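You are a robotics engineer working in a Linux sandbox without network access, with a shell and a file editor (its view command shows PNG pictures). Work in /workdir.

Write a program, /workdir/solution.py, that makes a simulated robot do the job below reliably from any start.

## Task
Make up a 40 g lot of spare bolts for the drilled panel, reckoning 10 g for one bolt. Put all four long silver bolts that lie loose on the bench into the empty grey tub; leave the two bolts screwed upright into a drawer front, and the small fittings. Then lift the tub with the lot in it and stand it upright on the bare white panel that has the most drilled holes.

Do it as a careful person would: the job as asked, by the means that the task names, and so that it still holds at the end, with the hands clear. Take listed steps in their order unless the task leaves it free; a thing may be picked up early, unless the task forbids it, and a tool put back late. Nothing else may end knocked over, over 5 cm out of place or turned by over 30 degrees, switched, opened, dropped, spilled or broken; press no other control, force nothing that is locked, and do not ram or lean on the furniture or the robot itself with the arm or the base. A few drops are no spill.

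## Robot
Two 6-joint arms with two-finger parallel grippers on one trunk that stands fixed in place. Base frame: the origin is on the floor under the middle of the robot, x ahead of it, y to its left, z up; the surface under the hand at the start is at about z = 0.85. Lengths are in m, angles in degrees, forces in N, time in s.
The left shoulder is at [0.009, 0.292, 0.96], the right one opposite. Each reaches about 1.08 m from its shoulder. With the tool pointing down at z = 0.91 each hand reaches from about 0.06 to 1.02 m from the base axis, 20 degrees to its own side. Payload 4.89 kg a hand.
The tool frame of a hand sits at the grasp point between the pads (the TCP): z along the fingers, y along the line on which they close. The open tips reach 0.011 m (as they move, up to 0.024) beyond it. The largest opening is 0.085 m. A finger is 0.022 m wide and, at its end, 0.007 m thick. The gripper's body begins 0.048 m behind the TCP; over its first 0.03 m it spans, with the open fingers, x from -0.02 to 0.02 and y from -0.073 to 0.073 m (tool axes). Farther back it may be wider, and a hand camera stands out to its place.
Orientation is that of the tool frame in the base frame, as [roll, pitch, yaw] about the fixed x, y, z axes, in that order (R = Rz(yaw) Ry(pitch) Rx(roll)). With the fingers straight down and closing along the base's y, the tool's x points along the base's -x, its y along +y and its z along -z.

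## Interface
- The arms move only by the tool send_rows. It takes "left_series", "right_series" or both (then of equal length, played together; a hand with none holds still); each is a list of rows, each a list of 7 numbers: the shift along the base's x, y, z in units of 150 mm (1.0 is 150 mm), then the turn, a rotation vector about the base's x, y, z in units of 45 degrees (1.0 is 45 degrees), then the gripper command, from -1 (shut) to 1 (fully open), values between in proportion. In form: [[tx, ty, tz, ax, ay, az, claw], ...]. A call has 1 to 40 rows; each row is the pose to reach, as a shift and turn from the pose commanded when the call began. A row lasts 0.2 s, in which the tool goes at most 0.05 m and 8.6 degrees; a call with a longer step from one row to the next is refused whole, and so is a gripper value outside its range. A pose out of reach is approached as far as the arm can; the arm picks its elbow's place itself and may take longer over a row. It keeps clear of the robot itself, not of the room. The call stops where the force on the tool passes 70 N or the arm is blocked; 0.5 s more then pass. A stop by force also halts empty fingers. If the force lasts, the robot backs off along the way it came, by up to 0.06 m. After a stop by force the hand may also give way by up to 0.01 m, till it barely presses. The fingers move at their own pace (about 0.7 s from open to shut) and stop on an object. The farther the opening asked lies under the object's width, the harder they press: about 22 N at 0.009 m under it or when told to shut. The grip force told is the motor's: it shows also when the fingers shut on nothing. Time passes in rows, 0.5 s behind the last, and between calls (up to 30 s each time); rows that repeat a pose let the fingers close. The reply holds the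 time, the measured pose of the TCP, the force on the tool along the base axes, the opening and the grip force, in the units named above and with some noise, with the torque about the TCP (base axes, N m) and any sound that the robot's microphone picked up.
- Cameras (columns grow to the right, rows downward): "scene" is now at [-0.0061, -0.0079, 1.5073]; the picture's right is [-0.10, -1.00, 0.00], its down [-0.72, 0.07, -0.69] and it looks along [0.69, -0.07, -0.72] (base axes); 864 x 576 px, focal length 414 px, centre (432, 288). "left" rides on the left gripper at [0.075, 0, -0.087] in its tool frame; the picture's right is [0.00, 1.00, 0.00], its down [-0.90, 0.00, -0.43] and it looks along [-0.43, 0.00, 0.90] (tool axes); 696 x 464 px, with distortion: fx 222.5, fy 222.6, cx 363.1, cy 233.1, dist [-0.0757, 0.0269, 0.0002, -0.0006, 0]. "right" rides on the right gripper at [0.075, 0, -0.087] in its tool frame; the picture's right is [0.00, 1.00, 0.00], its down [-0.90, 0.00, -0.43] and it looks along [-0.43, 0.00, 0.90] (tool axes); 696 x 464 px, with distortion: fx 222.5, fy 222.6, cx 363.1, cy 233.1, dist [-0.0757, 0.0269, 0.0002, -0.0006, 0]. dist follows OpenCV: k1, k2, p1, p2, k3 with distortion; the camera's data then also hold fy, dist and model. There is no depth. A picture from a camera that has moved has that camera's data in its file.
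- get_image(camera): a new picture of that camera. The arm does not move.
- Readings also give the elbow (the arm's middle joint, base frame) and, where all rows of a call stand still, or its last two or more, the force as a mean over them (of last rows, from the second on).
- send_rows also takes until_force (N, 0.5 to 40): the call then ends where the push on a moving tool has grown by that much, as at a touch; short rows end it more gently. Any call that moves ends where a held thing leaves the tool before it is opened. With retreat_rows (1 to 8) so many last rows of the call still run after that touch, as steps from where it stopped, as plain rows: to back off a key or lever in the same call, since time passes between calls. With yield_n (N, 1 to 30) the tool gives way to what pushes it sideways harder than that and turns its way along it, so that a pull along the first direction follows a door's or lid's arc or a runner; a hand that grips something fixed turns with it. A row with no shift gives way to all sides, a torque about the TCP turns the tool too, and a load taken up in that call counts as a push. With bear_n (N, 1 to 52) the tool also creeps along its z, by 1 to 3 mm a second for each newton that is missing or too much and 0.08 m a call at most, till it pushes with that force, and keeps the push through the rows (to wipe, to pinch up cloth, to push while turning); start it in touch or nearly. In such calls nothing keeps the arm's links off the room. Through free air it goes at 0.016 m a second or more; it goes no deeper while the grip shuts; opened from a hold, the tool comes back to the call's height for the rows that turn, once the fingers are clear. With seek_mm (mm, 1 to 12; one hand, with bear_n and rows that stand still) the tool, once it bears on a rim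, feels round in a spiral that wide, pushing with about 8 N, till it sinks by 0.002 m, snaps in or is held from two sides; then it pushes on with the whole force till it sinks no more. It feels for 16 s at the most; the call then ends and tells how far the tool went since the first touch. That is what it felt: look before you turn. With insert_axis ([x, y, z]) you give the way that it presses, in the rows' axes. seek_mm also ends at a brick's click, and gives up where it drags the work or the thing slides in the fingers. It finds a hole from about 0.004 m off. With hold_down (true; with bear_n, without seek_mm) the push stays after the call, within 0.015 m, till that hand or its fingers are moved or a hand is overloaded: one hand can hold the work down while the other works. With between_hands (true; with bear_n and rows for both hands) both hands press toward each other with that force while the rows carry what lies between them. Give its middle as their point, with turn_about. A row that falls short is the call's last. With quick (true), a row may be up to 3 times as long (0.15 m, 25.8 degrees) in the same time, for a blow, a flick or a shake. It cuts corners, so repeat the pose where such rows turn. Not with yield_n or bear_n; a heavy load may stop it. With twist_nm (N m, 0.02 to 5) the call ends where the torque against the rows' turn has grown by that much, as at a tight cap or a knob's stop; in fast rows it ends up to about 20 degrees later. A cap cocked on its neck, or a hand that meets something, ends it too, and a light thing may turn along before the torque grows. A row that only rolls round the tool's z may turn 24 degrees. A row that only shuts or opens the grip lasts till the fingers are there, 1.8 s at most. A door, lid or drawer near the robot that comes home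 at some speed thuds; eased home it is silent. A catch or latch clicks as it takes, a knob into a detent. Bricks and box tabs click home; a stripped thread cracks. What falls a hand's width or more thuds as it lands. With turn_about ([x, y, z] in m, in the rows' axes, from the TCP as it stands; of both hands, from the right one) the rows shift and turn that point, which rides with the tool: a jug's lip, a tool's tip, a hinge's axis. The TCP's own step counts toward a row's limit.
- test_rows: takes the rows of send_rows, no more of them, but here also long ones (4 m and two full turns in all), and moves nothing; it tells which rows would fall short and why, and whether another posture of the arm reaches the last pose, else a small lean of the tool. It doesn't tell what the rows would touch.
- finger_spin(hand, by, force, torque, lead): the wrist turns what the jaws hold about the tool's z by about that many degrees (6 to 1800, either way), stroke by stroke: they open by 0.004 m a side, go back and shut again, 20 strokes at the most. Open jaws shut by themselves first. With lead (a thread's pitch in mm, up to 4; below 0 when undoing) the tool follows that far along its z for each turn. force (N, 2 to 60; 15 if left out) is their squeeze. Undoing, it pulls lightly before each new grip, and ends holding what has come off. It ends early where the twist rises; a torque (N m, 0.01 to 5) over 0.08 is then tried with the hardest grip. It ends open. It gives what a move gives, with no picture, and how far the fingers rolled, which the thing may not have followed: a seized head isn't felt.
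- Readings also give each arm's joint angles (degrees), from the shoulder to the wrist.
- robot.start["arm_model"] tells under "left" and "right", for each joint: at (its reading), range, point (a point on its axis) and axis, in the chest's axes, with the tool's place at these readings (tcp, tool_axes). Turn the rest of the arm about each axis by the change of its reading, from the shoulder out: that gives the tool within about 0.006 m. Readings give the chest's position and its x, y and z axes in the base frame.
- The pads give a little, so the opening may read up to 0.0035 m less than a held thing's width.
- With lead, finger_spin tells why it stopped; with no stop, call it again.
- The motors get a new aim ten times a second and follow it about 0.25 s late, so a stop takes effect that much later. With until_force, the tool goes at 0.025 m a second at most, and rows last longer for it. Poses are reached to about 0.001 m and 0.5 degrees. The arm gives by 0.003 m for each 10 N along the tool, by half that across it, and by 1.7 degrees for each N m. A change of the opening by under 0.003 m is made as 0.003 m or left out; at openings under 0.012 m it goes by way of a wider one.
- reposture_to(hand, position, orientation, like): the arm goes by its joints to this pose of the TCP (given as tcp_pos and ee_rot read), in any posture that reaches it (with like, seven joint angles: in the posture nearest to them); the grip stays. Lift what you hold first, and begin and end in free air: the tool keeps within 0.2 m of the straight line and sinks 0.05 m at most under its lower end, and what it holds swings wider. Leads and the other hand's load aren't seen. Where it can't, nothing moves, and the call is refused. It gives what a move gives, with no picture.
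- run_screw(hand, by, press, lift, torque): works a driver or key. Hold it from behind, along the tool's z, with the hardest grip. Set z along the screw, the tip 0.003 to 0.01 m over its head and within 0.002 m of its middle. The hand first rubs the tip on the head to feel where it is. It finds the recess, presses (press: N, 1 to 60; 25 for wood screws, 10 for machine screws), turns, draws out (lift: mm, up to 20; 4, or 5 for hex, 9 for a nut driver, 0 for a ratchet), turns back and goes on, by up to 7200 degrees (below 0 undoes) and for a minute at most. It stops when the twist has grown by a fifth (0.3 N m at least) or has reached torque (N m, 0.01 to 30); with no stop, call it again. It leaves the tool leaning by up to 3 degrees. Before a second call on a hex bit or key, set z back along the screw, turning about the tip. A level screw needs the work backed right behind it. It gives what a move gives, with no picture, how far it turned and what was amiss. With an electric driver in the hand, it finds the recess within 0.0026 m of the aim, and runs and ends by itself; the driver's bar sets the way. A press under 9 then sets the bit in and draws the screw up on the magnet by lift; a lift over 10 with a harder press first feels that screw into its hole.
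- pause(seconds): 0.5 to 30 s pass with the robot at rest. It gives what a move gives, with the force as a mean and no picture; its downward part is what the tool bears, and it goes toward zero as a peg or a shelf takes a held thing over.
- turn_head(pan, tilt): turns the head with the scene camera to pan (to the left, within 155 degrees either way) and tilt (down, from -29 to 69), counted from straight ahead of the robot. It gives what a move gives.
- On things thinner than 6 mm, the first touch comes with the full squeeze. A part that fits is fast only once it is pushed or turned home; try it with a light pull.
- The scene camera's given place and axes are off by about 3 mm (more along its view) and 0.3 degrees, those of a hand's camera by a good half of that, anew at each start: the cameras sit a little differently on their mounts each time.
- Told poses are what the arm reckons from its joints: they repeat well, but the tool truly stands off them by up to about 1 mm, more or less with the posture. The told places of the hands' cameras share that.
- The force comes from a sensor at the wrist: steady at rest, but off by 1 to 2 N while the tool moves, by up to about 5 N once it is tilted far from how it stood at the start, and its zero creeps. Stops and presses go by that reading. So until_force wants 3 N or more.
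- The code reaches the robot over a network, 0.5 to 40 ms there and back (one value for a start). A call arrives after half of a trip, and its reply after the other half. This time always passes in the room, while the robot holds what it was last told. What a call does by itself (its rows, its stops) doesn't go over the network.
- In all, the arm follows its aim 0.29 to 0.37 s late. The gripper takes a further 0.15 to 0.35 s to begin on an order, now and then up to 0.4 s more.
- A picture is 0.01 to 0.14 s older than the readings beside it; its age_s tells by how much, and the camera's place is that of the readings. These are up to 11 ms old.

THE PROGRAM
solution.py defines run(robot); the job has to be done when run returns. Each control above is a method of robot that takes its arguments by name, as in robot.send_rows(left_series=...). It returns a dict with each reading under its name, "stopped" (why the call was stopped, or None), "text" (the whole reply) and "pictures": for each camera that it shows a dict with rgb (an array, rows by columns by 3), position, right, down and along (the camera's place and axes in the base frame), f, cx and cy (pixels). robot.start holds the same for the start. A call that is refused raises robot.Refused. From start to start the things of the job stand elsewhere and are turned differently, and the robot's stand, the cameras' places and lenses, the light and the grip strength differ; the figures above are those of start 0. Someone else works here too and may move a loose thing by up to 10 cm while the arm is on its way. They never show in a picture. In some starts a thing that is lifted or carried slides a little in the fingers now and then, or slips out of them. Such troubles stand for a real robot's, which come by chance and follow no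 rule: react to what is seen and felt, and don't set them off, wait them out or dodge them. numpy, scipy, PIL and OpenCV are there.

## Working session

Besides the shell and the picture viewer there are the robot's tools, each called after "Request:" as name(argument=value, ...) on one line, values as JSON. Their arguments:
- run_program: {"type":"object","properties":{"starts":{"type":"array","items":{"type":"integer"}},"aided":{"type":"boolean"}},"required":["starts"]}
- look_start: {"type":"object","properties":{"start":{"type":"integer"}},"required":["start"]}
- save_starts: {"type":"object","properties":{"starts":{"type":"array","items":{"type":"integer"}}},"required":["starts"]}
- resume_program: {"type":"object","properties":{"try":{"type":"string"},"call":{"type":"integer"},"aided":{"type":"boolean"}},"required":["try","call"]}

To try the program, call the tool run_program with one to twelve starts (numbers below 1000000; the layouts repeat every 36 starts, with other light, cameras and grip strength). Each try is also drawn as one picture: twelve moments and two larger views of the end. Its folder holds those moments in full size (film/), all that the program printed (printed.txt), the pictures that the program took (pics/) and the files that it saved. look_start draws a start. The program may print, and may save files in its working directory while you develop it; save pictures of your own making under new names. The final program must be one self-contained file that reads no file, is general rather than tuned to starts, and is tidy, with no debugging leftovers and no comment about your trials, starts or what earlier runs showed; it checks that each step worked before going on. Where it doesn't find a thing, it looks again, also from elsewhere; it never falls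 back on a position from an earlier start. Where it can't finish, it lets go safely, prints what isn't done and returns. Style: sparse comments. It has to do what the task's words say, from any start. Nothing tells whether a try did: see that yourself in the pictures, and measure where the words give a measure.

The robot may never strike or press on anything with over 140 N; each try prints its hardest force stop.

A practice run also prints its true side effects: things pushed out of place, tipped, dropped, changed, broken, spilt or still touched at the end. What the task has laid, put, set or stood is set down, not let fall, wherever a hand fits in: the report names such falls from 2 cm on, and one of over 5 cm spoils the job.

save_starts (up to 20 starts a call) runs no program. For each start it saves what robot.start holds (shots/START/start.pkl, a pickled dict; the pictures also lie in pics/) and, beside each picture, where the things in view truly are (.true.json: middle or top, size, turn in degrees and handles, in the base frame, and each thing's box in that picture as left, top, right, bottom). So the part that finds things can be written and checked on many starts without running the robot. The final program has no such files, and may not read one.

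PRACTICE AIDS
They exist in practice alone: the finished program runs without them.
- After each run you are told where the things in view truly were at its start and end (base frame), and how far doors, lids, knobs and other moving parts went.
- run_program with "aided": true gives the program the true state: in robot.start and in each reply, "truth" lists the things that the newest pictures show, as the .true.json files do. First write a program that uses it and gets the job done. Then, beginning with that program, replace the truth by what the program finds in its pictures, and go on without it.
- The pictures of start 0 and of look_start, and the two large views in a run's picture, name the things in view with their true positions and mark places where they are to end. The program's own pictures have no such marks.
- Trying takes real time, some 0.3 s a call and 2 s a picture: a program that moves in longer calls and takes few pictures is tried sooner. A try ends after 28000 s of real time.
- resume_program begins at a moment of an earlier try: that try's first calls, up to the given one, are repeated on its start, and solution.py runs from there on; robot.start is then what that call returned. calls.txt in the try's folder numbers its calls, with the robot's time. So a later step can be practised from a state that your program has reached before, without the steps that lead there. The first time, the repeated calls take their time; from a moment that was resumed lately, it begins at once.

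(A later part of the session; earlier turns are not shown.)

Request:
run_program(starts=[2,4,8,16,43,50], aided=true)

```text
start 2: the program ran to its end; ended at 139 s after 64 calls; force stops 0; side effects: none; picture: runs/015_start2/film.png
truly, at the start (base frame, m): spare cam bolt middle [0.6, -0.188, 0.853], turned 180.0 degrees; glue tub middle [0.554, 0.175, 0.893], turned -104.0 degrees; spare cam bolt middle [0.692, -0.271, 0.853], turned -140.0 degrees; spare cam bolt middle [0.588, 0.098, 0.853], turned -80.0 degrees; spare cam bolt middle [0.7, 0.172, 0.853], turned 180.0 degrees; drilled panel middle [0.695, -0.397, 0.857], turned -168.0 degrees
truly, at the end (base frame, m): spare cam bolt middle [0.6, -0.188, 0.853], turned 180.0 degrees; glue tub middle [0.554, 0.175, 0.893], turned -104.0 degrees; spare cam bolt middle [0.692, -0.271, 0.853], turned -140.0 degrees; spare cam bolt middle [0.588, 0.098, 0.853], turned -80.0 degrees; spare cam bolt middle [0.7, 0.172, 0.853], turned 180.0 degrees; drilled panel middle [0.695, -0.397, 0.857], turned -168.0 degrees
truly, parts that move: side panel runner roller turns from 0 (shut) to 360 (open) degrees: 0 at the start, 0 to 0 on the way, 0 at the end; right bench drawer slides from 0 (shut) to 380 (open) mm: 0 at the start, 0 to 0 on the way, 0 at the end; screwdriver bit turns from 0 (shut) to 360 (open) degrees: 0 at the start, 0 to 0 on the way, 0 at the end; clutch collar turns from 0 (shut) to 315 (open) degrees: 315 at the start, 315 to 315 on the way, 315 at the end; left bench drawer slides from 0 (shut) to 380 (open) mm: 0 at the start, 0 to 0 on the way, 0 at the end; drawer box right wheel turns from 0 (shut) to 360 (open) degrees: 0 at the start, 0 to 0 on the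 way, 0 at the end; direction switch slides from 0 (shut) to 12 (open) mm: 0 at the start, 0 to 0 on the way, 0 at the end
TOUR 18 BOLTS [([0.6, -0.18], 0.23), ([0.69, -0.27], 0.26), ([0.59, 0.1], 0.3), ([0.71, 0.17], 0.36), ([0.51, 0.79], 0.99), ([0.51, 0.59], 0.97), ([0.51, 0.54], 1.0)]
Not done: dev tour only. 0 of 4 bolts are known to be in the tub, and the tub is not seen to stand on the drilled panel.

start 4: the program ran to its end; ended at 96 s after 43 calls; force stops 0; side effects: none; picture: runs/015_start4/film.png
truly, at the start (base frame, m): spare cam bolt middle [0.593, 0.327, 0.853], turned -135.0 degrees; glue tub middle [0.427, 0.436, 0.893], turned -170.0 degrees; spare cam bolt middle [0.382, 0.52, 0.853], turned -35.0 degrees; spare cam bolt middle [0.409, 0.652, 0.853], turned -135.0 degrees; drilled panel middle [0.82, 0.199, 0.857], turned -100.0 degrees; side panel runner roller middle [0.497, 0.73, 0.868], turned to 0.0 degrees (shut 0.0, open 360.0); drawer knob middle [0.673, 0.624, 0.871], turned -44.0 degrees; plain drawer front middle [0.673, 0.624, 0.856], turned -44.0 degrees
truly, at the end (base frame, m): spare cam bolt middle [0.593, 0.327, 0.853], turned -135.0 degrees; glue tub middle [0.427, 0.436, 0.893], turned -170.0 degrees; spare cam bolt middle [0.716, 0.333, 0.853], turned -95.0 degrees; spare cam bolt middle [0.382, 0.52, 0.853], turned -35.0 degrees; drilled panel middle [0.82, 0.199, 0.857], turned -100.0 degrees
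truly, parts that move: side panel runner roller turns from 0 (shut) to 360 (open) degrees: 0 at the start, 0 to 0 on the way, 0 at the end; right bench drawer slides from 0 (shut) to 380 (open) mm: 0 at the start, 0 to 0 on the way, 0 at the end; screwdriver bit turns from 0 (shut) to 360 (open) degrees: 0 at the start, 0 to 0 on the way, 0 at the end; left bench drawer slides from 0 (shut) to 380 (open) mm: 0 at the start, 0 to 0 on the way, 0 at the end; clutch collar turns from 0 (shut) to 315 (open) degrees: 315 at the start, 315 to 315 on the way, 315 at the end
TOUR 15 BOLTS [([0.59, 0.33], 0.23), ([0.71, 0.34], 0.23), ([0.41, 0.65], 0.29), ([0.38, 0.52], 0.3), ([0.3, 0.48], 1.1)]
Not done: dev tour only. 0 of 4 bolts are known to be in the tub, and the tub is not seen to stand on the drilled panel.

start 8: the program ran to its end; ended at 96 s after 44 calls; force stops 0; side effects: none; picture: runs/015_start8/film.png
truly, at the start (base frame, m): spare cam bolt middle [0.522, 0.397, 0.853], turned -135.0 degrees; glue tub middle [0.498, 0.519, 0.893], turned 47.0 degrees; spare cam bolt middle [0.646, 0.404, 0.853], turned -95.0 degrees; spare cam bolt middle [0.311, 0.591, 0.853], turned -35.0 degrees; spare cam bolt middle [0.338, 0.723, 0.853], turned -135.0 degrees; drilled panel middle [0.82, 0.291, 0.857], turned -99.0 degrees
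truly, at the end (base frame, m): spare cam bolt middle [0.522, 0.397, 0.853], turned -135.0 degrees; glue tub middle [0.498, 0.519, 0.893], turned 47.0 degrees; spare cam bolt middle [0.646, 0.404, 0.853], turned -95.0 degrees; spare cam bolt middle [0.311, 0.591, 0.853], turned -35.0 degrees; spare cam bolt middle [0.338, 0.723, 0.853], turned -135.0 degrees; drilled panel middle [0.82, 0.291, 0.857], turned -99.0 degrees; inspection sticker middle [0.642, 0.592, 0.862], turned -38.0 degrees
truly, parts that move: right bench drawer slides from 0 (shut) to 380 (open) mm: 0 at the start, 0 to 0 on the way, 0 at the end; side panel runner roller turns from 0 (shut) to 360 (open) degrees: 0 at the start, 0 to 0 on the way, 0 at the end; screwdriver bit turns from 0 (shut) to 360 (open) degrees: 0 at the start, 0 to 0 on the way, 0 at the end
TOUR 15 BOLTS [([0.52, 0.4], 0.2), ([0.64, 0.41], 0.27), ([0.31, 0.59], 0.25), ([0.34, 0.72], 0.25), ([0.59, 0.19], 0.89)]
Not done: dev tour only. 0 of 4 bolts are known to be in the tub, and the tub is not seen to stand on the drilled panel.

start 16: the program ran to its end; ended at 160 s after 71 calls; force stops 0; side effects: none; picture: runs/015_start16/film.png
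truly, at the start (base frame, m): spare cam bolt middle [0.6, -0.188, 0.853], turned 180.0 degrees; glue tub middle [0.719, 0.014, 0.893], turned -86.0 degrees; spare cam bolt middle [0.692, -0.271, 0.853], turned -140.0 degrees; spare cam bolt middle [0.588, 0.098, 0.853], turned -80.0 degrees; spare cam bolt middle [0.7, 0.172, 0.853], turned 180.0 degrees; drilled panel middle [0.854, -0.415, 0.857], turned 112.0 degrees; inspection sticker middle [0.823, -0.136, 0.862], turned -83.0 degrees
truly, at the end (base frame, m): spare cam bolt middle [0.6, -0.188, 0.853], turned 180.0 degrees; glue tub middle [0.719, 0.014, 0.893], turned -86.0 degrees; spare cam bolt middle [0.692, -0.271, 0.853], turned -140.0 degrees; spare cam bolt middle [0.588, 0.098, 0.853], turned -80.0 degrees; spare cam bolt middle [0.7, 0.172, 0.853], turned 180.0 degrees; drilled panel middle [0.854, -0.415, 0.857], turned 112.0 degrees
truly, parts that move: side panel runner roller turns from 0 (shut) to 360 (open) degrees: 0 at the start, 0 to 0 on the way, 0 at the end; right bench drawer slides from 0 (shut) to 380 (open) mm: 0 at the start, 0 to 0 on the way, 0 at the end; screwdriver bit turns from 0 (shut) to 360 (open) degrees: 0 at the start, 0 to 0 on the way, 0 at the end; clutch collar turns from 0 (shut) to 315 (open) degrees: 315 at the start, 315 to 315 on the way, 315 at the end; screwdriver trigger slides from 0 (shut) to 7 (open) mm: -0 at the start, -0 to -0 on the way, -0 at the end; left bench drawer slides from 0 (shut) to 380 (open) mm: 0 at the start, 0 to 0 on the way, 0 at the end; spray bottle trigger turns from 0 (shut) to 20 (open) degrees: -0 at the start, -0 to -0 on the way, -0 at the end
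TOUR 20 BOLTS [([0.6, -0.19], 0.2), ([0.59, 0.1], 0.25), ([0.69, -0.27], 0.27), ([0.7, 0.17], 0.23), ([0.5, 0.48], 0.98), ([0.5, 0.22], 1.0), ([0.5, -0.1], 1.05), ([0.5, 0.53], 0.85), ([0.5, 0.64], 1.06), ([0.5, 0.28], 1.08)]
Not done: dev tour only. 0 of 4 bolts are known to be in the tub, and the tub is not seen to stand on the drilled panel.

start 43: the program ran to its end; ended at 160 s after 67 calls; force stops 0; side effects: none; picture: runs/015_start43/film.png
truly, at the start (base frame, m): spare cam bolt middle [0.6, -0.138, 0.853], turned 180.0 degrees; glue tub middle [0.709, 0.124, 0.893], turned -74.0 degrees; spare cam bolt middle [0.692, -0.221, 0.853], turned -140.0 degrees; spare cam bolt middle [0.588, 0.148, 0.853], turned -80.0 degrees; spare cam bolt middle [0.7, 0.222, 0.853], turned 180.0 degrees; drilled panel middle [0.639, -0.438, 0.857], turned 107.0 degrees
truly, at the end (base frame, m): spare cam bolt middle [0.6, -0.138, 0.853], turned 180.0 degrees; glue tub middle [0.709, 0.124, 0.893], turned -74.0 degrees; spare cam bolt middle [0.692, -0.221, 0.853], turned -140.0 degrees; spare cam bolt middle [0.588, 0.148, 0.853], turned -80.0 degrees; spare cam bolt middle [0.7, 0.222, 0.853], turned 180.0 degrees; drilled panel middle [0.639, -0.438, 0.857], turned 107.0 degrees
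truly, parts that move: side panel runner roller turns from 0 (shut) to 360 (open) degrees: 0 at the start, 0 to 0 on the way, 0 at the end; right bench drawer slides from 0 (shut) to 380 (open) mm: 0 at the start, 0 to 0 on the way, 0 at the end; direction switch slides from 0 (shut) to 12 (open) mm: 0 at the start, 0 to 0 on the way, 0 at the end; screwdriver trigger slides from 0 (shut) to 7 (open) mm: -0 at the start, -0 to -0 on the way, -0 at the end; left bench drawer slides from 0 (shut) to 380 (open) mm: 0 at the start, 0 to 0 on the way, 0 at the end; clutch collar turns from 0 (shut) to 315 (open) degrees: 315 at the start, 315 to 315 on the way, 315 at the end; screwdriver bit turns from 0 (shut) to 360 (open) degrees: 0 at the start, 0 to 0 on the way, 0 at the end; drawer box right wheel turns from 0 (shut) to 360 (open) degrees: 0 at the start, 0 to 0 on the way, 0 at the end
TOUR 21 BOLTS [([0.6, -0.14], 0.21), ([0.69, -0.22], 0.22), ([0.59, 0.15], 0.26), ([0.7, 0.22], 0.25), ([0.5, 0.49], 1.15), ([0.5, 0.36], 0.9)]
Not done: dev tour only. 0 of 4 bolts are known to be in the tub, and the tub is not seen to stand on the drilled panel.

start 50: the program ran to its end; ended at 95 s after 43 calls; force stops 0; side effects: none; picture: runs/015_start50/film.png
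truly, at the start (base frame, m): spare cam bolt middle [0.557, 0.362, 0.853], turned -135.0 degrees; glue tub middle [0.486, 0.472, 0.893], turned 52.0 degrees; spare cam bolt middle [0.347, 0.556, 0.853], turned -35.0 degrees; spare cam bolt middle [0.373, 0.687, 0.853], turned -135.0 degrees; drilled panel middle [0.897, 0.255, 0.857], turned -105.0 degrees
truly, at the end (base frame, m): spare cam bolt middle [0.557, 0.362, 0.853], turned -135.0 degrees; glue tub middle [0.486, 0.472, 0.893], turned 52.0 degrees; spare cam bolt middle [0.681, 0.369, 0.853], turned -95.0 degrees; spare cam bolt middle [0.347, 0.556, 0.853], turned -35.0 degrees; spare cam bolt middle [0.373, 0.687, 0.853], turned -135.0 degrees; drilled panel middle [0.897, 0.255, 0.857], turned -105.0 degrees
truly, parts that move: side panel runner roller turns from 0 (shut) to 360 (open) degrees: 0 at the start, 0 to 0 on the way, 0 at the end; right bench drawer slides from 0 (shut) to 380 (open) mm: 0 at the start, 0 to 0 on the way, 0 at the end; screwdriver bit turns from 0 (shut) to 360 (open) degrees: 0 at the start, 0 to 0 on the way, 0 at the end
TOUR 15 BOLTS [([0.56, 0.36], 0.24), ([0.68, 0.37], 0.33), ([0.37, 0.69], 0.29), ([0.35, 0.56], 0.33), ([0.33, 0.45], 0.82)]
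Not done: dev tour only. 0 of 4 bolts are known to be in the tub, and the tub is not seen to stand on the drilled panel.
```

```bash
cd /workdir && wc -l dev/main.py solution.py && cat dev/main.py | sed -n 1,520p
```

```text
 1027 dev/main.py
 1108 solution.py
 2135 total
"""Put the four loose bolts into the grey tub, then stand the tub on the panel with the most holes.

Hand poses are (position, yaw, tilt). At yaw 0 and tilt 0 the fingers point down and the
hand camera is on the robot's side; a positive tilt leans the hand so that the camera is on top.
"""
from contextlib import suppress
from dataclasses import dataclass
from itertools import product

import cv2
import numpy as np
from scipy import ndimage, optimize
from scipy.spatial.transform import Rotation

LOT = 4
BENCH = 0.85
BOLT_LENGTH, BOLT_LEVEL = 0.043, BENCH + 0.003
TUB_R, TUB_H, RIM_R = 0.038, 0.085, 0.037
PANEL_HALF, PANEL_TOP = np.array([0.14, 0.0625]), BENCH + 0.015

OPEN = 0.085
TIP = 0.024  # shut fingertips beyond the TCP
MOUNT = np.array([0.075, 0, -0.087])
MOUNT_AXES = np.array([[0, 1, 0], [-0.9026, 0, -0.4305], [-0.4305, 0, 0.9026]])

TRAVEL, LOOKOUT = 1.01, 1.06
STANDOFF = 0.07
BOLT_OPENING, RELEASE_OPENING, TUB_SQUEEZE = 0.02, 0.011, 0.06
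RELEASE_DEPTH = 0.019  # TCP under the rim; any deeper and the finger links meet it
TUB_GRIP_HEIGHT, TUB_LIFT = 0.065, 0.042
ATTEMPTS = 24


class Mishap(Exception):
    """A step went wrong in a way that another attempt may mend."""


class Unfinished(Exception):
    """The job cannot be completed."""


# ---------------------------------------------------------------- geometry

def wrap(angle):
    return (angle + 180) % 360 - 180


def unit(angle):
    a = np.radians(angle)
    return np.stack([np.cos(a), np.sin(a)], -1)


def frame(angle):
    return unit(np.array([angle, angle + 90]))


def heading(v):
    return np.degrees(np.arctan2(v[1], v[0]))


def at(xy, z):
    xy = np.asarray(xy, float)[..., :2]
    return np.concatenate([xy, np.full(xy.shape[:-1] + (1,), z)], -1)


def apart(a, b):
    return np.linalg.norm(np.asarray(a)[..., :2] - np.asarray(b)[..., :2], axis=-1)


def lattice(xs, ys):
    return np.stack(np.meshgrid(xs, ys, indexing="ij"), -1)


def tool(yaw, tilt=0):
    return Rotation.from_euler("ZY", [yaw, 180 + tilt], degrees=True).as_matrix()


def tip_reach(opening):
    return TIP - 0.013 * (opening / OPEN) ** 2.3


def gripper_parts(opening):
    """Convex pieces of the gripper, as corner points in the tool frame."""
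    y, tip = opening / 2, tip_reach(opening)
    pad = [*product([-0.012, 0.012], [y - 0.001, y + 0.009], [tip + 0.001]),
           *product([-0.014, 0.014], [y - 0.001, y + 0.017], [tip - 0.04])]
    links = [*product([-0.014, 0.014], [y - 0.001, y + 0.032], [tip - 0.044, tip - 0.055]),
             *product([-0.02, 0.02], [0.006, 0.075], [-0.07, -0.085])]
    body = [*product([-0.03, 0.03], [-0.045, 0.045], [-0.062, -0.08])]
    return [np.array(body)] + [np.array(part) * [1, side, 1] for part in (pad, links) for side in (1, -1)]


def hand_envelope(opening):
    """Points that fill the hand's outline, in the tool frame."""
    back, y = np.arange(0, 0.171, 0.005), opening / 2
    wide = np.interp(back, [0, 0.035, 0.05, 0.085, 0.11, 0.12], [y + 0.008, y + 0.014, y + 0.034, 0.07, 0.07, 0.045])
    deep = np.interp(back, [0.04, 0.05, 0.085, 0.09], [0.011, 0.02, 0.02, 0.038])
    share = lattice(np.linspace(-1, 1, 5), np.linspace(-1, 1, 9)).reshape(-1, 2)
    return np.vstack([at(share * [d, w], TIP - b) for b, d, w in zip(back, deep, wide)])


# ---------------------------------------------------------------- pictures

def tones(rgb):
    """Log brightness, and warmth (red over blue), which is high on wood and low on metal and paint."""
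    logs = np.log(np.asarray(rgb, np.float32) + 8)
    return logs.mean(-1), logs[..., 0] - logs[..., 2]


class View:
    """One picture with its camera. Given the finger opening, the hand's own gripper is masked out."""

    def __init__(self, picture, opening=None):
        self.rgb = np.asarray(picture["rgb"], np.float32)
        self.position = np.array(picture["position"], float)
        self.axes = np.array([picture[key] for key in ("right", "down", "along")], float)
        self.focal = np.array([picture["f"], picture.get("fy", picture["f"])])
        self.centre = np.array([picture["cx"], picture["cy"]]) - 0.5
        self.dist = np.array(picture.get("dist", np.zeros(5)), float)
        self.clear = np.ones(self.rgb.shape[:2], np.uint8)
        if opening is not None:
            for part in gripper_parts(opening):
                self.hide(self.on_hand(np.linspace(part[:, None], part[None], 5)), 3)
        self.wood = self.wood_tones()

    def lens(self, local):
        depth = np.maximum(local[..., 2], 1e-3)
        x, y = local[..., 0] / depth, local[..., 1] / depth
        k1, k2, p1, p2, k3 = self.dist
        r2 = x * x + y * y
        gain = 1 + r2 * (k1 + r2 * (k2 + r2 * k3))
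        u = x * gain + 2 * p1 * x * y + p2 * (r2 + 2 * x * x)
        v = y * gain + p1 * (r2 + 2 * y * y) + 2 * p2 * x * y
        pixels = np.stack([u, v], -1) * self.focal + self.centre
        pixels[(local[..., 2] < 1e-3) | (r2 > 9)] = -1e4
        return pixels.astype(np.float32)

    def project(self, points):
        return self.lens((points - self.position) @ self.axes.T)

    def on_hand(self, points):
        return self.lens((points - MOUNT) @ MOUNT_AXES.T)

    def hide(self, pixels, margin):
        pixels = pixels[pixels[..., 0] > -1e4]
        if len(pixels) > 2:
            hull = cv2.convexHull(np.round(pixels).astype(np.int32))
            cv2.fillConvexPoly(self.clear, hull, 0)
            cv2.polylines(self.clear, [hull], True, 0, 2 * margin)

    def hide_tub(self, xy, foot):
        ring = xy + (TUB_R + 0.003) * unit(np.arange(0, 360, 10))
        self.hide(self.project(np.array([at(ring, z) for z in foot + np.linspace(0, TUB_H, 4)])), 2)

    def sample(self, points):
        """Colours at a 2-d array of world points, and whether each is in view."""
        pixels = self.project(points)
        colours = cv2.remap(self.rgb, pixels, None, cv2.INTER_LINEAR, borderMode=cv2.BORDER_REPLICATE)
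        return colours, cv2.remap(self.clear, pixels, None, cv2.INTER_NEAREST) > 0

    def shows(self, xy, z, radius):
        return self.sample(at(xy + radius * unit(np.arange(0, 360, 20))[None], z))[1].all()

    def ground(self, z):
        """Middle and half width of the part of the level z that the picture shows well."""
        height = self.position[2] - z
        ahead = self.axes[2, :2] / max(-self.axes[2, 2], 0.5)
        return self.position[:2] + 0.8 * height * ahead, float(np.clip(1.4 * height, 0.2, 0.8))

    def grain(self, xy, z):
        """Width of one pixel at this place."""
        return np.linalg.norm(at(xy, z) - self.position) / self.focal[0]

    def wood_tones(self):
        centre, half = self.ground(BENCH)
        plan = Plan(self, centre, half, BENCH, half / 60)
        light, warmth = plan.light[plan.seen], plan.warmth[plan.seen]
        key = warmth + 0.3 * light
        low, high = np.percentile(key, [85, 97])
        lit = (key >= low) & (key <= high)
        return np.median(light[lit]), np.median(warmth[lit])

    def whiteness(self, light, warmth):
        """About 0 on wood, lit or shaded, and about 1 on white paint."""
        return (0.5 * (light - self.wood[0]) + self.wood[1] - warmth) / 0.45

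    def side_offset(self, opening):
        """How far a hand camera sits right of its told place, from the mirror symmetry of the fingers."""
        patch = lattice(opening / 2 + np.arange(-0.012, 0.02, 0.0005),
                        tip_reach(opening) + np.arange(-0.03, 0.003, 0.001))

        def edges(side, shift):
            points = np.insert(patch * [side, 1] - [shift, 0], 0, 0.011, axis=-1)
            light = tones(cv2.remap(self.rgb, self.on_hand(points), None, cv2.INTER_LINEAR))[0]
            return np.tanh(ndimage.gaussian_filter(light, 1, order=(1, 0)) / 0.1)

        return max(np.arange(-0.006, 0.006, 0.0002), key=lambda shift: (edges(1, shift) * edges(-1, shift)).sum())


class Plan:
    """A view redrawn from straight above, true to scale at the height z."""

    def __init__(self, view, centre, half, z, step):
        ticks = np.arange(-round(half / step), round(half / step) + 1) * step
        self.xy, self.step = lattice(ticks, ticks) + centre[:2], step
        self.rgb, self.seen = view.sample(at(self.xy, z))
        self.seen &= apart(self.xy, view.position) < 2.1 * (view.position[2] - z)
        self.light, self.warmth = tones(self.rgb)

    def cells(self, length):
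        return 2 * int(length / self.step / 2) + 1

    def read(self, layer, xy):
        index = np.moveaxis((xy - self.xy[0, 0]) / self.step, -1, 0)
        return ndimage.map_coordinates(layer, index, output=float, order=1)

    def peaks(self, score, least, spacing):
        tops = (score >= ndimage.maximum_filter(score, self.cells(spacing))) & (score > least)
        return sorted(map(tuple, np.argwhere(tops)), key=lambda cell: -score[cell])


# ---------------------------------------------------------------- finding the tub

def fit_rim(view, guess, z):
    """Middle and radius of the bright rim near a guess, or None if there is no clean circle."""
    rays, pitch = unit(np.arange(0, 360, 5)), 0.0004
    circle, grain = np.array([*guess, RIM_R]), view.grain(guess, z)
    inset = round(max(0.003, 1.8 * grain) / pitch)
    for span in (0.007, 0.004):
        radii = circle[2] + np.arange(-span - inset * pitch, span + inset * pitch, pitch)
        rings = circle[:2] + rays[:, None] * radii[:, None]
        colours, seen = view.sample(at(rings, z))
        light = ndimage.gaussian_filter(tones(colours)[0], (0.5, 1))
        middle = light[:, inset:-inset]
        rise = middle - light[:, :-2 * inset]
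        index = (rise + 0.5 * np.minimum(middle - light[:, 2 * inset:], rise)).argmax(1)
        rows = np.arange(len(rays))
        seen = seen[:, inset:-inset].all(1)
        points = rings[rows, index + inset][seen & (rise[rows, index] > 0.06)]
        if len(points) < 26:
            return None
        fit = optimize.least_squares(lambda c: apart(points, c) - c[2], circle, loss="cauchy", f_scale=0.0006)
        circle = fit.x
    on_circle = np.abs(fit.fun) < max(0.0012, 0.5 * grain)
    return circle if seen.mean() > 0.58 and on_circle.sum() > 0.78 * seen.sum() else None


def find_tub(view, feet, near=None):
    """Place of the upright tub and the one of these levels that it stands on, or None."""
    found = []
    for foot in feet:
        z = foot + TUB_H
        centre, half = view.ground(z)
        plan = Plan(view, centre, half, z, float(np.clip(half / 200, 0.001, 0.002)))
        inset = max(0.004, 2 * view.grain(centre, z))
        light = cv2.GaussianBlur(plan.light, (0, 0), 0.001 / plan.step)
        score, count = np.zeros_like(light), np.zeros_like(light)
        for ray in unit(np.arange(0, 360, 10)):
            outer, inner = (tuple(-np.round(ray * r / plan.step).astype(int)) for r in (RIM_R, RIM_R - inset))
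            seen = np.roll(plan.seen, outer, (0, 1)) & np.roll(plan.seen, inner, (0, 1))
            score += seen * np.tanh((np.roll(light, outer, (0, 1)) - np.roll(light, inner, (0, 1))) / 0.12)
            count += seen
        score /= np.maximum(count, 20)
        if near is not None:
            score *= apart(plan.xy, near) < 0.16
        for cell in plan.peaks(score, 0.6, 0.03)[:5]:
            circle = fit_rim(view, plan.xy[cell], z)
            if circle is None or abs(circle[2] - RIM_R) > 0.003:
                continue
            wall = circle[:2] + 0.029 * unit(np.arange(0, 360, 10))
            wall = wall[plan.read(plan.seen, wall) > 0.5]
            if len(wall) > 10 and np.median(plan.read(plan.warmth, wall)) < view.wood[1] - 0.06:
                found.append((abs(circle[2] - RIM_R) - 0.005 * score[cell], circle[:2], foot))
    return min(found, key=lambda tub: tub[0])[1:] if found else None


def rim_surrounds(view, xy, z):
    """Whether the bright rim, with the dark inside within it, shows round fingers that are in the tub."""
    colours, seen = view.sample(at(xy + unit(np.arange(0, 360, 5))[:, None] * [[0.031], [RIM_R + 0.003]], z))
    light = tones(colours)[0][seen.all(1)]
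    return len(light) > 3 and np.percentile(light[:, 1] - light[:, 0], 25) > 0.25


def tub_floor(view, xy, foot):
    """Fine detail on the floor of the tub."""
    plan = Plan(view, xy, 0.034, foot + 0.008, 0.001)
    detail = cv2.GaussianBlur(plan.light, (0, 0), 1) - ndimage.median_filter(plan.light, 19)
    return detail * (apart(plan.xy, xy) < 0.031)


def floor_change(before, after):
    """Area in square millimetres of the detail that has no match nearby in the earlier picture."""
    darkest, brightest = ndimage.minimum_filter(before, 5), ndimage.maximum_filter(before, 5)
    return (np.maximum(after - brightest, darkest - after) > 0.06).sum()


# ---------------------------------------------------------------- finding the bolts

@dataclass(eq=False)
class Bolt:
    xy: np.ndarray
    angle: float
    grain: float
    doubt: float


def oddness(plan, light_step=0.25, warmth_step=0.15):
    """How much each cell stands out, as bare metal does, from the ground round it."""
    chequer = 255 * (np.indices(plan.seen.shape).sum(0) % 2)  # leaves a median as it is
    filled = np.where(plan.seen[..., None], plan.rgb, chequer[..., None]).astype(np.uint8)
    ground = tones(cv2.medianBlur(filled, plan.cells(0.024)))
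    odd = np.hypot((plan.light - ground[0]) / light_step, np.maximum(ground[1] - plan.warmth, 0) / warmth_step)
    return np.tanh(odd) * plan.seen


def bar_score(plan, odd, angle):
    """Response to a bolt-sized bar along this angle that has nothing beside or beyond it."""
    size = int(1.42 * len(odd))
    turn = cv2.getRotationMatrix2D(((len(odd) - 1) / 2,) * 2, -angle, 1)
    turn[:, 2] += (size - len(odd)) / 2
    upright = cv2.warpAffine(odd, turn, (size, size))
    piece = cv2.blur(upright, (plan.cells(0.006), plan.cells(0.012)))
    flank = cv2.blur(upright, (plan.cells(0.006), plan.cells(0.04)))

    def pair(layer, distance, axis):
        return [np.roll(layer, round(side * distance / plan.step), axis) for side in (1, -1)]

    body = np.array([piece] + pair(piece, 0.012, 0))
    score = (body.min(0) + body.mean(0)) / 2 - np.max(pair(piece, 0.034, 0) + pair(flank, 0.012, 1), 0)
    return cv2.warpAffine(score, turn, odd.shape, flags=cv2.INTER_LINEAR | cv2.WARP_INVERSE_MAP)


def measure_bolt(view, xy, angle):
    """Refined place and direction of a bar, or None if it isn't wholly in view or not of a bolt's length."""
    plan = Plan(view, xy, 0.055, BOLT_LEVEL, 0.00075)
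    odd = oddness(plan, light_step=0.5, warmth_step=0.2)
    along, across = np.arange(-0.036, 0.0361, 0.001), np.arange(-0.012, 0.0121, 0.001)
    core = np.abs(across) < 0.0035

    def strip(shift, turn):
        return plan.read(odd, xy + shift * unit(angle + 90) + lattice(along, across) @ frame(angle + turn))

    def contrast(change):
        values = strip(*change)[np.abs(along) < 0.019]
        return values[:, core].mean() - 0.5 * values[:, np.abs(across) > 0.0065].mean()

    shift, turn = max(product(np.arange(-0.003, 0.0031, 0.0005), range(-15, 16, 2)), key=contrast)
    profile, half = strip(shift, turn)[:, core].mean(1), len(along) // 2
    for share in (0.5, 0.75):
        total = np.cumsum(profile - share * np.median(profile[np.abs(along) < 0.015]))
        first, last = along[total[:half].argmin()], along[half + total[half:].argmax()]
        if last - first < BOLT_LENGTH + 0.005:
            break
    middle = xy + shift * unit(angle + 90) + unit(angle + turn) * (first + last + 0.001) / 2
    ends = middle + np.outer([-0.5, 0, 0.5], BOLT_LENGTH * unit(angle + turn))
    fits = abs(last - first - BOLT_LENGTH) < 0.008 + 3 * view.grain(xy, BOLT_LEVEL)
    return (middle, angle + turn) if fits and plan.read(plan.seen, ends).min() > 0.5 else None


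def doubts(view, xy, angle):
    """How far a bar is from bare metal that lies alone on even wood: on its ground, and on itself. 1 is the limit."""
    local = lattice(np.arange(-0.04, 0.0401, 0.001), np.arange(-0.02, 0.0201, 0.001))
    colours, seen = view.sample(at(xy + local @ frame(angle), BOLT_LEVEL))
    light, warmth = tones(colours)
    gap = np.hypot(np.maximum(np.abs(local[..., 0]) - 0.019, 0), local[..., 1])
    ring = (gap > 0.01) & (gap < 0.018)
    if seen[ring].mean() < 0.4:
        return np.inf, np.inf
    lights, warmths, whites = (np.percentile(layer[ring & seen], [10, 50, 90])
                               for layer in (light, warmth, view.whiteness(light, warmth)))
    ground = max(np.ptp(warmths) / 0.2, np.ptp(lights) / 0.75, (whites[2] - whites[1]) / 0.35,
                 (1 - warmths[1] / view.wood[1]) / 0.32, (view.wood[0] - lights[1]) / 0.65,
                 (1 - seen[ring].mean()) / 0.25)
    thirds = [(gap < 0.0045) & (np.abs(local[..., 0] - middle) < 0.005) for middle in (-0.011, 0, 0.011)]
    metal = min(np.percentile(warmths[1] - warmth[third], 80) for third in thirds)
    across, profile = local[0, :, 1], np.median(warmth[np.abs(local[:, 0, 0]) < 0.015], 0)
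    flank = min(profile[np.abs(across - side) < 0.0015].mean() for side in (0.008, -0.008))
    slender = flank - profile[np.abs(across) < 0.0035].min()
    return ground, max(0.14 - metal, 0.12 - slender) / 0.07


def find_bolts(view, allowed, near=None):
    """Bolt-like things on the allowed part of the bench, in the whole picture or close to a place."""
    centre, half = view.ground(BOLT_LEVEL) if near is None else (near, 0.17)
    plan = Plan(view, centre, half, BOLT_LEVEL, float(np.clip(half / 250, 0.001, 0.002)))
    odd, angles = oddness(plan), np.arange(0, 180, 12)
    scores = np.array([bar_score(plan, odd, angle) for angle in angles])
    best, bolts = scores.max(0), []
    for cell in plan.peaks(best, 0.28, 0.04):
        rough = plan.xy[cell], angles[scores[:, cell[0], cell[1]].argmax()]
        fine = allowed(rough[0]) and doubts(view, *rough)[0] < 2.5 and measure_bolt(view, *rough)
        if fine:
            doubt = max(*doubts(view, *fine), (0.5 - best[cell]) / 0.14)
            bolts.append(Bolt(*fine, view.grain(fine[0], BOLT_LEVEL), doubt))
    return [bolt for bolt in bolts if bolt.doubt < 1.8]


# ---------------------------------------------------------------- finding the panel

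@dataclass(eq=False)
class Panel:
    xy: np.ndarray
    angle: float
    holes: int

    def bears(self, xy, margin):
        return (np.abs((xy - self.xy) @ frame(self.angle).T) <= PANEL_HALF - margin).all(-1)

    def spots(self):
        """Places for the tub, from the middle outward."""
        offsets = sorted(product([0, 0.03, -0.03, 0.055, -0.055, 0.08, -0.08], [0, 0.01, -0.01]),
                         key=lambda offset: abs(offset[0]) + 6 * abs(offset[1]))
        return self.xy + np.array(offsets) @ frame(self.angle)


def find_holes(view, centre, half):
    """Dark round spots with clean white paint all round them."""
    plan = Plan(view, centre, half, PANEL_TOP, 0.002)
    white = view.whiteness(plan.light, plan.warmth)
    disc = cv2.getStructuringElement(cv2.MORPH_ELLIPSE, (plan.cells(0.028),) * 2)
    depth = cv2.morphologyEx(cv2.GaussianBlur(plan.light, (0, 0), 0.6), cv2.MORPH_BLACKHAT, disc) * plan.seen
    holes, reach = [], 12
    for row, column in plan.peaks(depth, 0.35, 0.03):
        if min(row, column) < reach or max(row, column) >= len(depth) - reach:
            continue
        window = np.s_[row - reach:row + reach + 1, column - reach:column + reach + 1]
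        labels = ndimage.label(depth[window] > 0.5 * depth[row, column])[0]
        spot = plan.xy[window][labels == labels[reach, reach]]
        radius = apart(spot, spot.mean(0)).max() + plan.step / 2
        ring = spot.mean(0) + (radius + 0.005) * unit(np.arange(0, 360, 15))
        if (radius < 0.011 and len(spot) * plan.step ** 2 > 0.45 * np.pi * radius ** 2
                and plan.read(plan.seen, ring).mean() > 0.9
                and np.percentile(plan.read(white, ring), 10) > 0.35
                and np.percentile(plan.read(depth, ring), 90) < 0.2 * depth[row, column]):
            holes.append(spot.mean(0))
    return np.reshape(holes, (-1, 2))


def find_panel(view, near=None):
    """The white panel with the most holes, in the whole picture or close to where one was."""
    centre, half = view.ground(PANEL_TOP) if near is None else (near.xy, 0.3)
    holes = find_holes(view, centre, half)
    if len(holes) == 0:
        return None
    plan = Plan(view, centre, half, PANEL_TOP, 0.004)
    white = np.clip((view.whiteness(plan.light, plan.warmth) - 0.45) / 0.2, -1, 1).astype(np.float32) * plan.seen
    marks = np.zeros_like(white)
    marks[tuple(np.round((holes - plan.xy[0, 0]) / plan.step).astype(int).T)] = 1
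    ticks = np.arange(-45, 46) * plan.step
    best, panel = 0.25, None
    for angle in range(0, 180, 3):
        depth = (PANEL_HALF - np.abs(lattice(ticks, ticks) @ frame(angle).T)).min(-1).astype(np.float32)
        border = np.clip(depth / 0.002, -1, 1) * (np.abs(depth) < 0.016)
        inside = (depth > 0.008).astype(np.float32)
        outline, bare, count = (cv2.filter2D(layer, -1, kernel, borderType=cv2.BORDER_CONSTANT) for layer, kernel in (
            (white, border / np.abs(border).sum()), (np.minimum(white, 0), inside / inside.sum()), (marks, inside)))
        score = (outline + 4 * bare + 0.1 * count) * (count > 0.5) * (bare > -0.08) * (outline > 0.15)
        if near is not None:
            score *= apart(plan.xy, near.xy) < 0.14
        cell = np.unravel_index(score.argmax(), score.shape)
        if score[cell] > best:
            best, panel = score[cell], Panel(plan.xy[cell], angle, round(float(count[cell])))
    return panel


# ---------------------------------------------------------------- the open part of the bench

class Bench:
    """The stretch of bare wood that is clear enough to work over, from a head picture."""

    def __init__(self, view, tub, panel):
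        plan = Plan(view, np.array([0.3, 0]), 0.9, BENCH, 0.005)
        light, warmth = tones(cv2.medianBlur(plan.rgb.astype(np.uint8), 5))
        wood = plan.seen & (np.abs(light - view.wood[0]) < 0.4) & (np.abs(warmth - view.wood[1]) < 0.14)
        low = ndimage.binary_closing(wood, iterations=2)
        if tub is not None:
            low |= ~plan.seen & (apart(plan.xy, tub) < 0.17)
        if panel is not None:
            low |= panel.bears(plan.xy, -0.025)
        labels = ndimage.label(ndimage.distance_transform_edt(low, plan.step) > 0.045)[0]
        sizes = np.bincount(labels[(labels > 0) & (apart(plan.xy, [0, 0]) < 1)], minlength=labels.max() + 1)
        core = (sizes > 0.25 * sizes.max())[labels]
        roomy = core & (ndimage.distance_transform_edt(wood, plan.step) > TUB_R + 0.022)
        self.core, self.roomy = (plan.xy[::4, ::4][mask[::4, ::4]] for mask in (core, roomy))

    def extend(self, other):
        self.core = np.vstack([self.core, other.core])

    def includes(self, xy):
        return (apart(self.core, xy) < 0.13).any()

    def tour(self, start):
        """Evenly spread places to look from, the nearest first."""
        stops = []
        for xy in sorted(self.core, key=lambda xy: apart(xy, start)):
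            if apart(xy, start) < 0.6 and all(apart(xy, stop) > 0.14 for stop in stops):
                stops.append(xy)
        return stops


# ---------------------------------------------------------------- the arms

class Hand:
    def __init__(self, robot, readings, name):
        self.robot, self.readings, self.name = robot, readings, name
        self.base = np.add(readings["arm_model"][name]["point"][0], readings["chest position"])
        self.side = np.sign(self.base[1])
        self.opening = OPEN
        self.taken = None  # where the load was gripped, and the height it is carried at
        self.camera_offsets = []

    @property
    def position(self):
        return np.array(self.readings[f"{self.name}_tcp_pos"], float)

    @property
    def rotation(self):
        return Rotation.from_euler("xyz", self.readings[f"{self.name}_ee_rot"], degrees=True)

    @property
```

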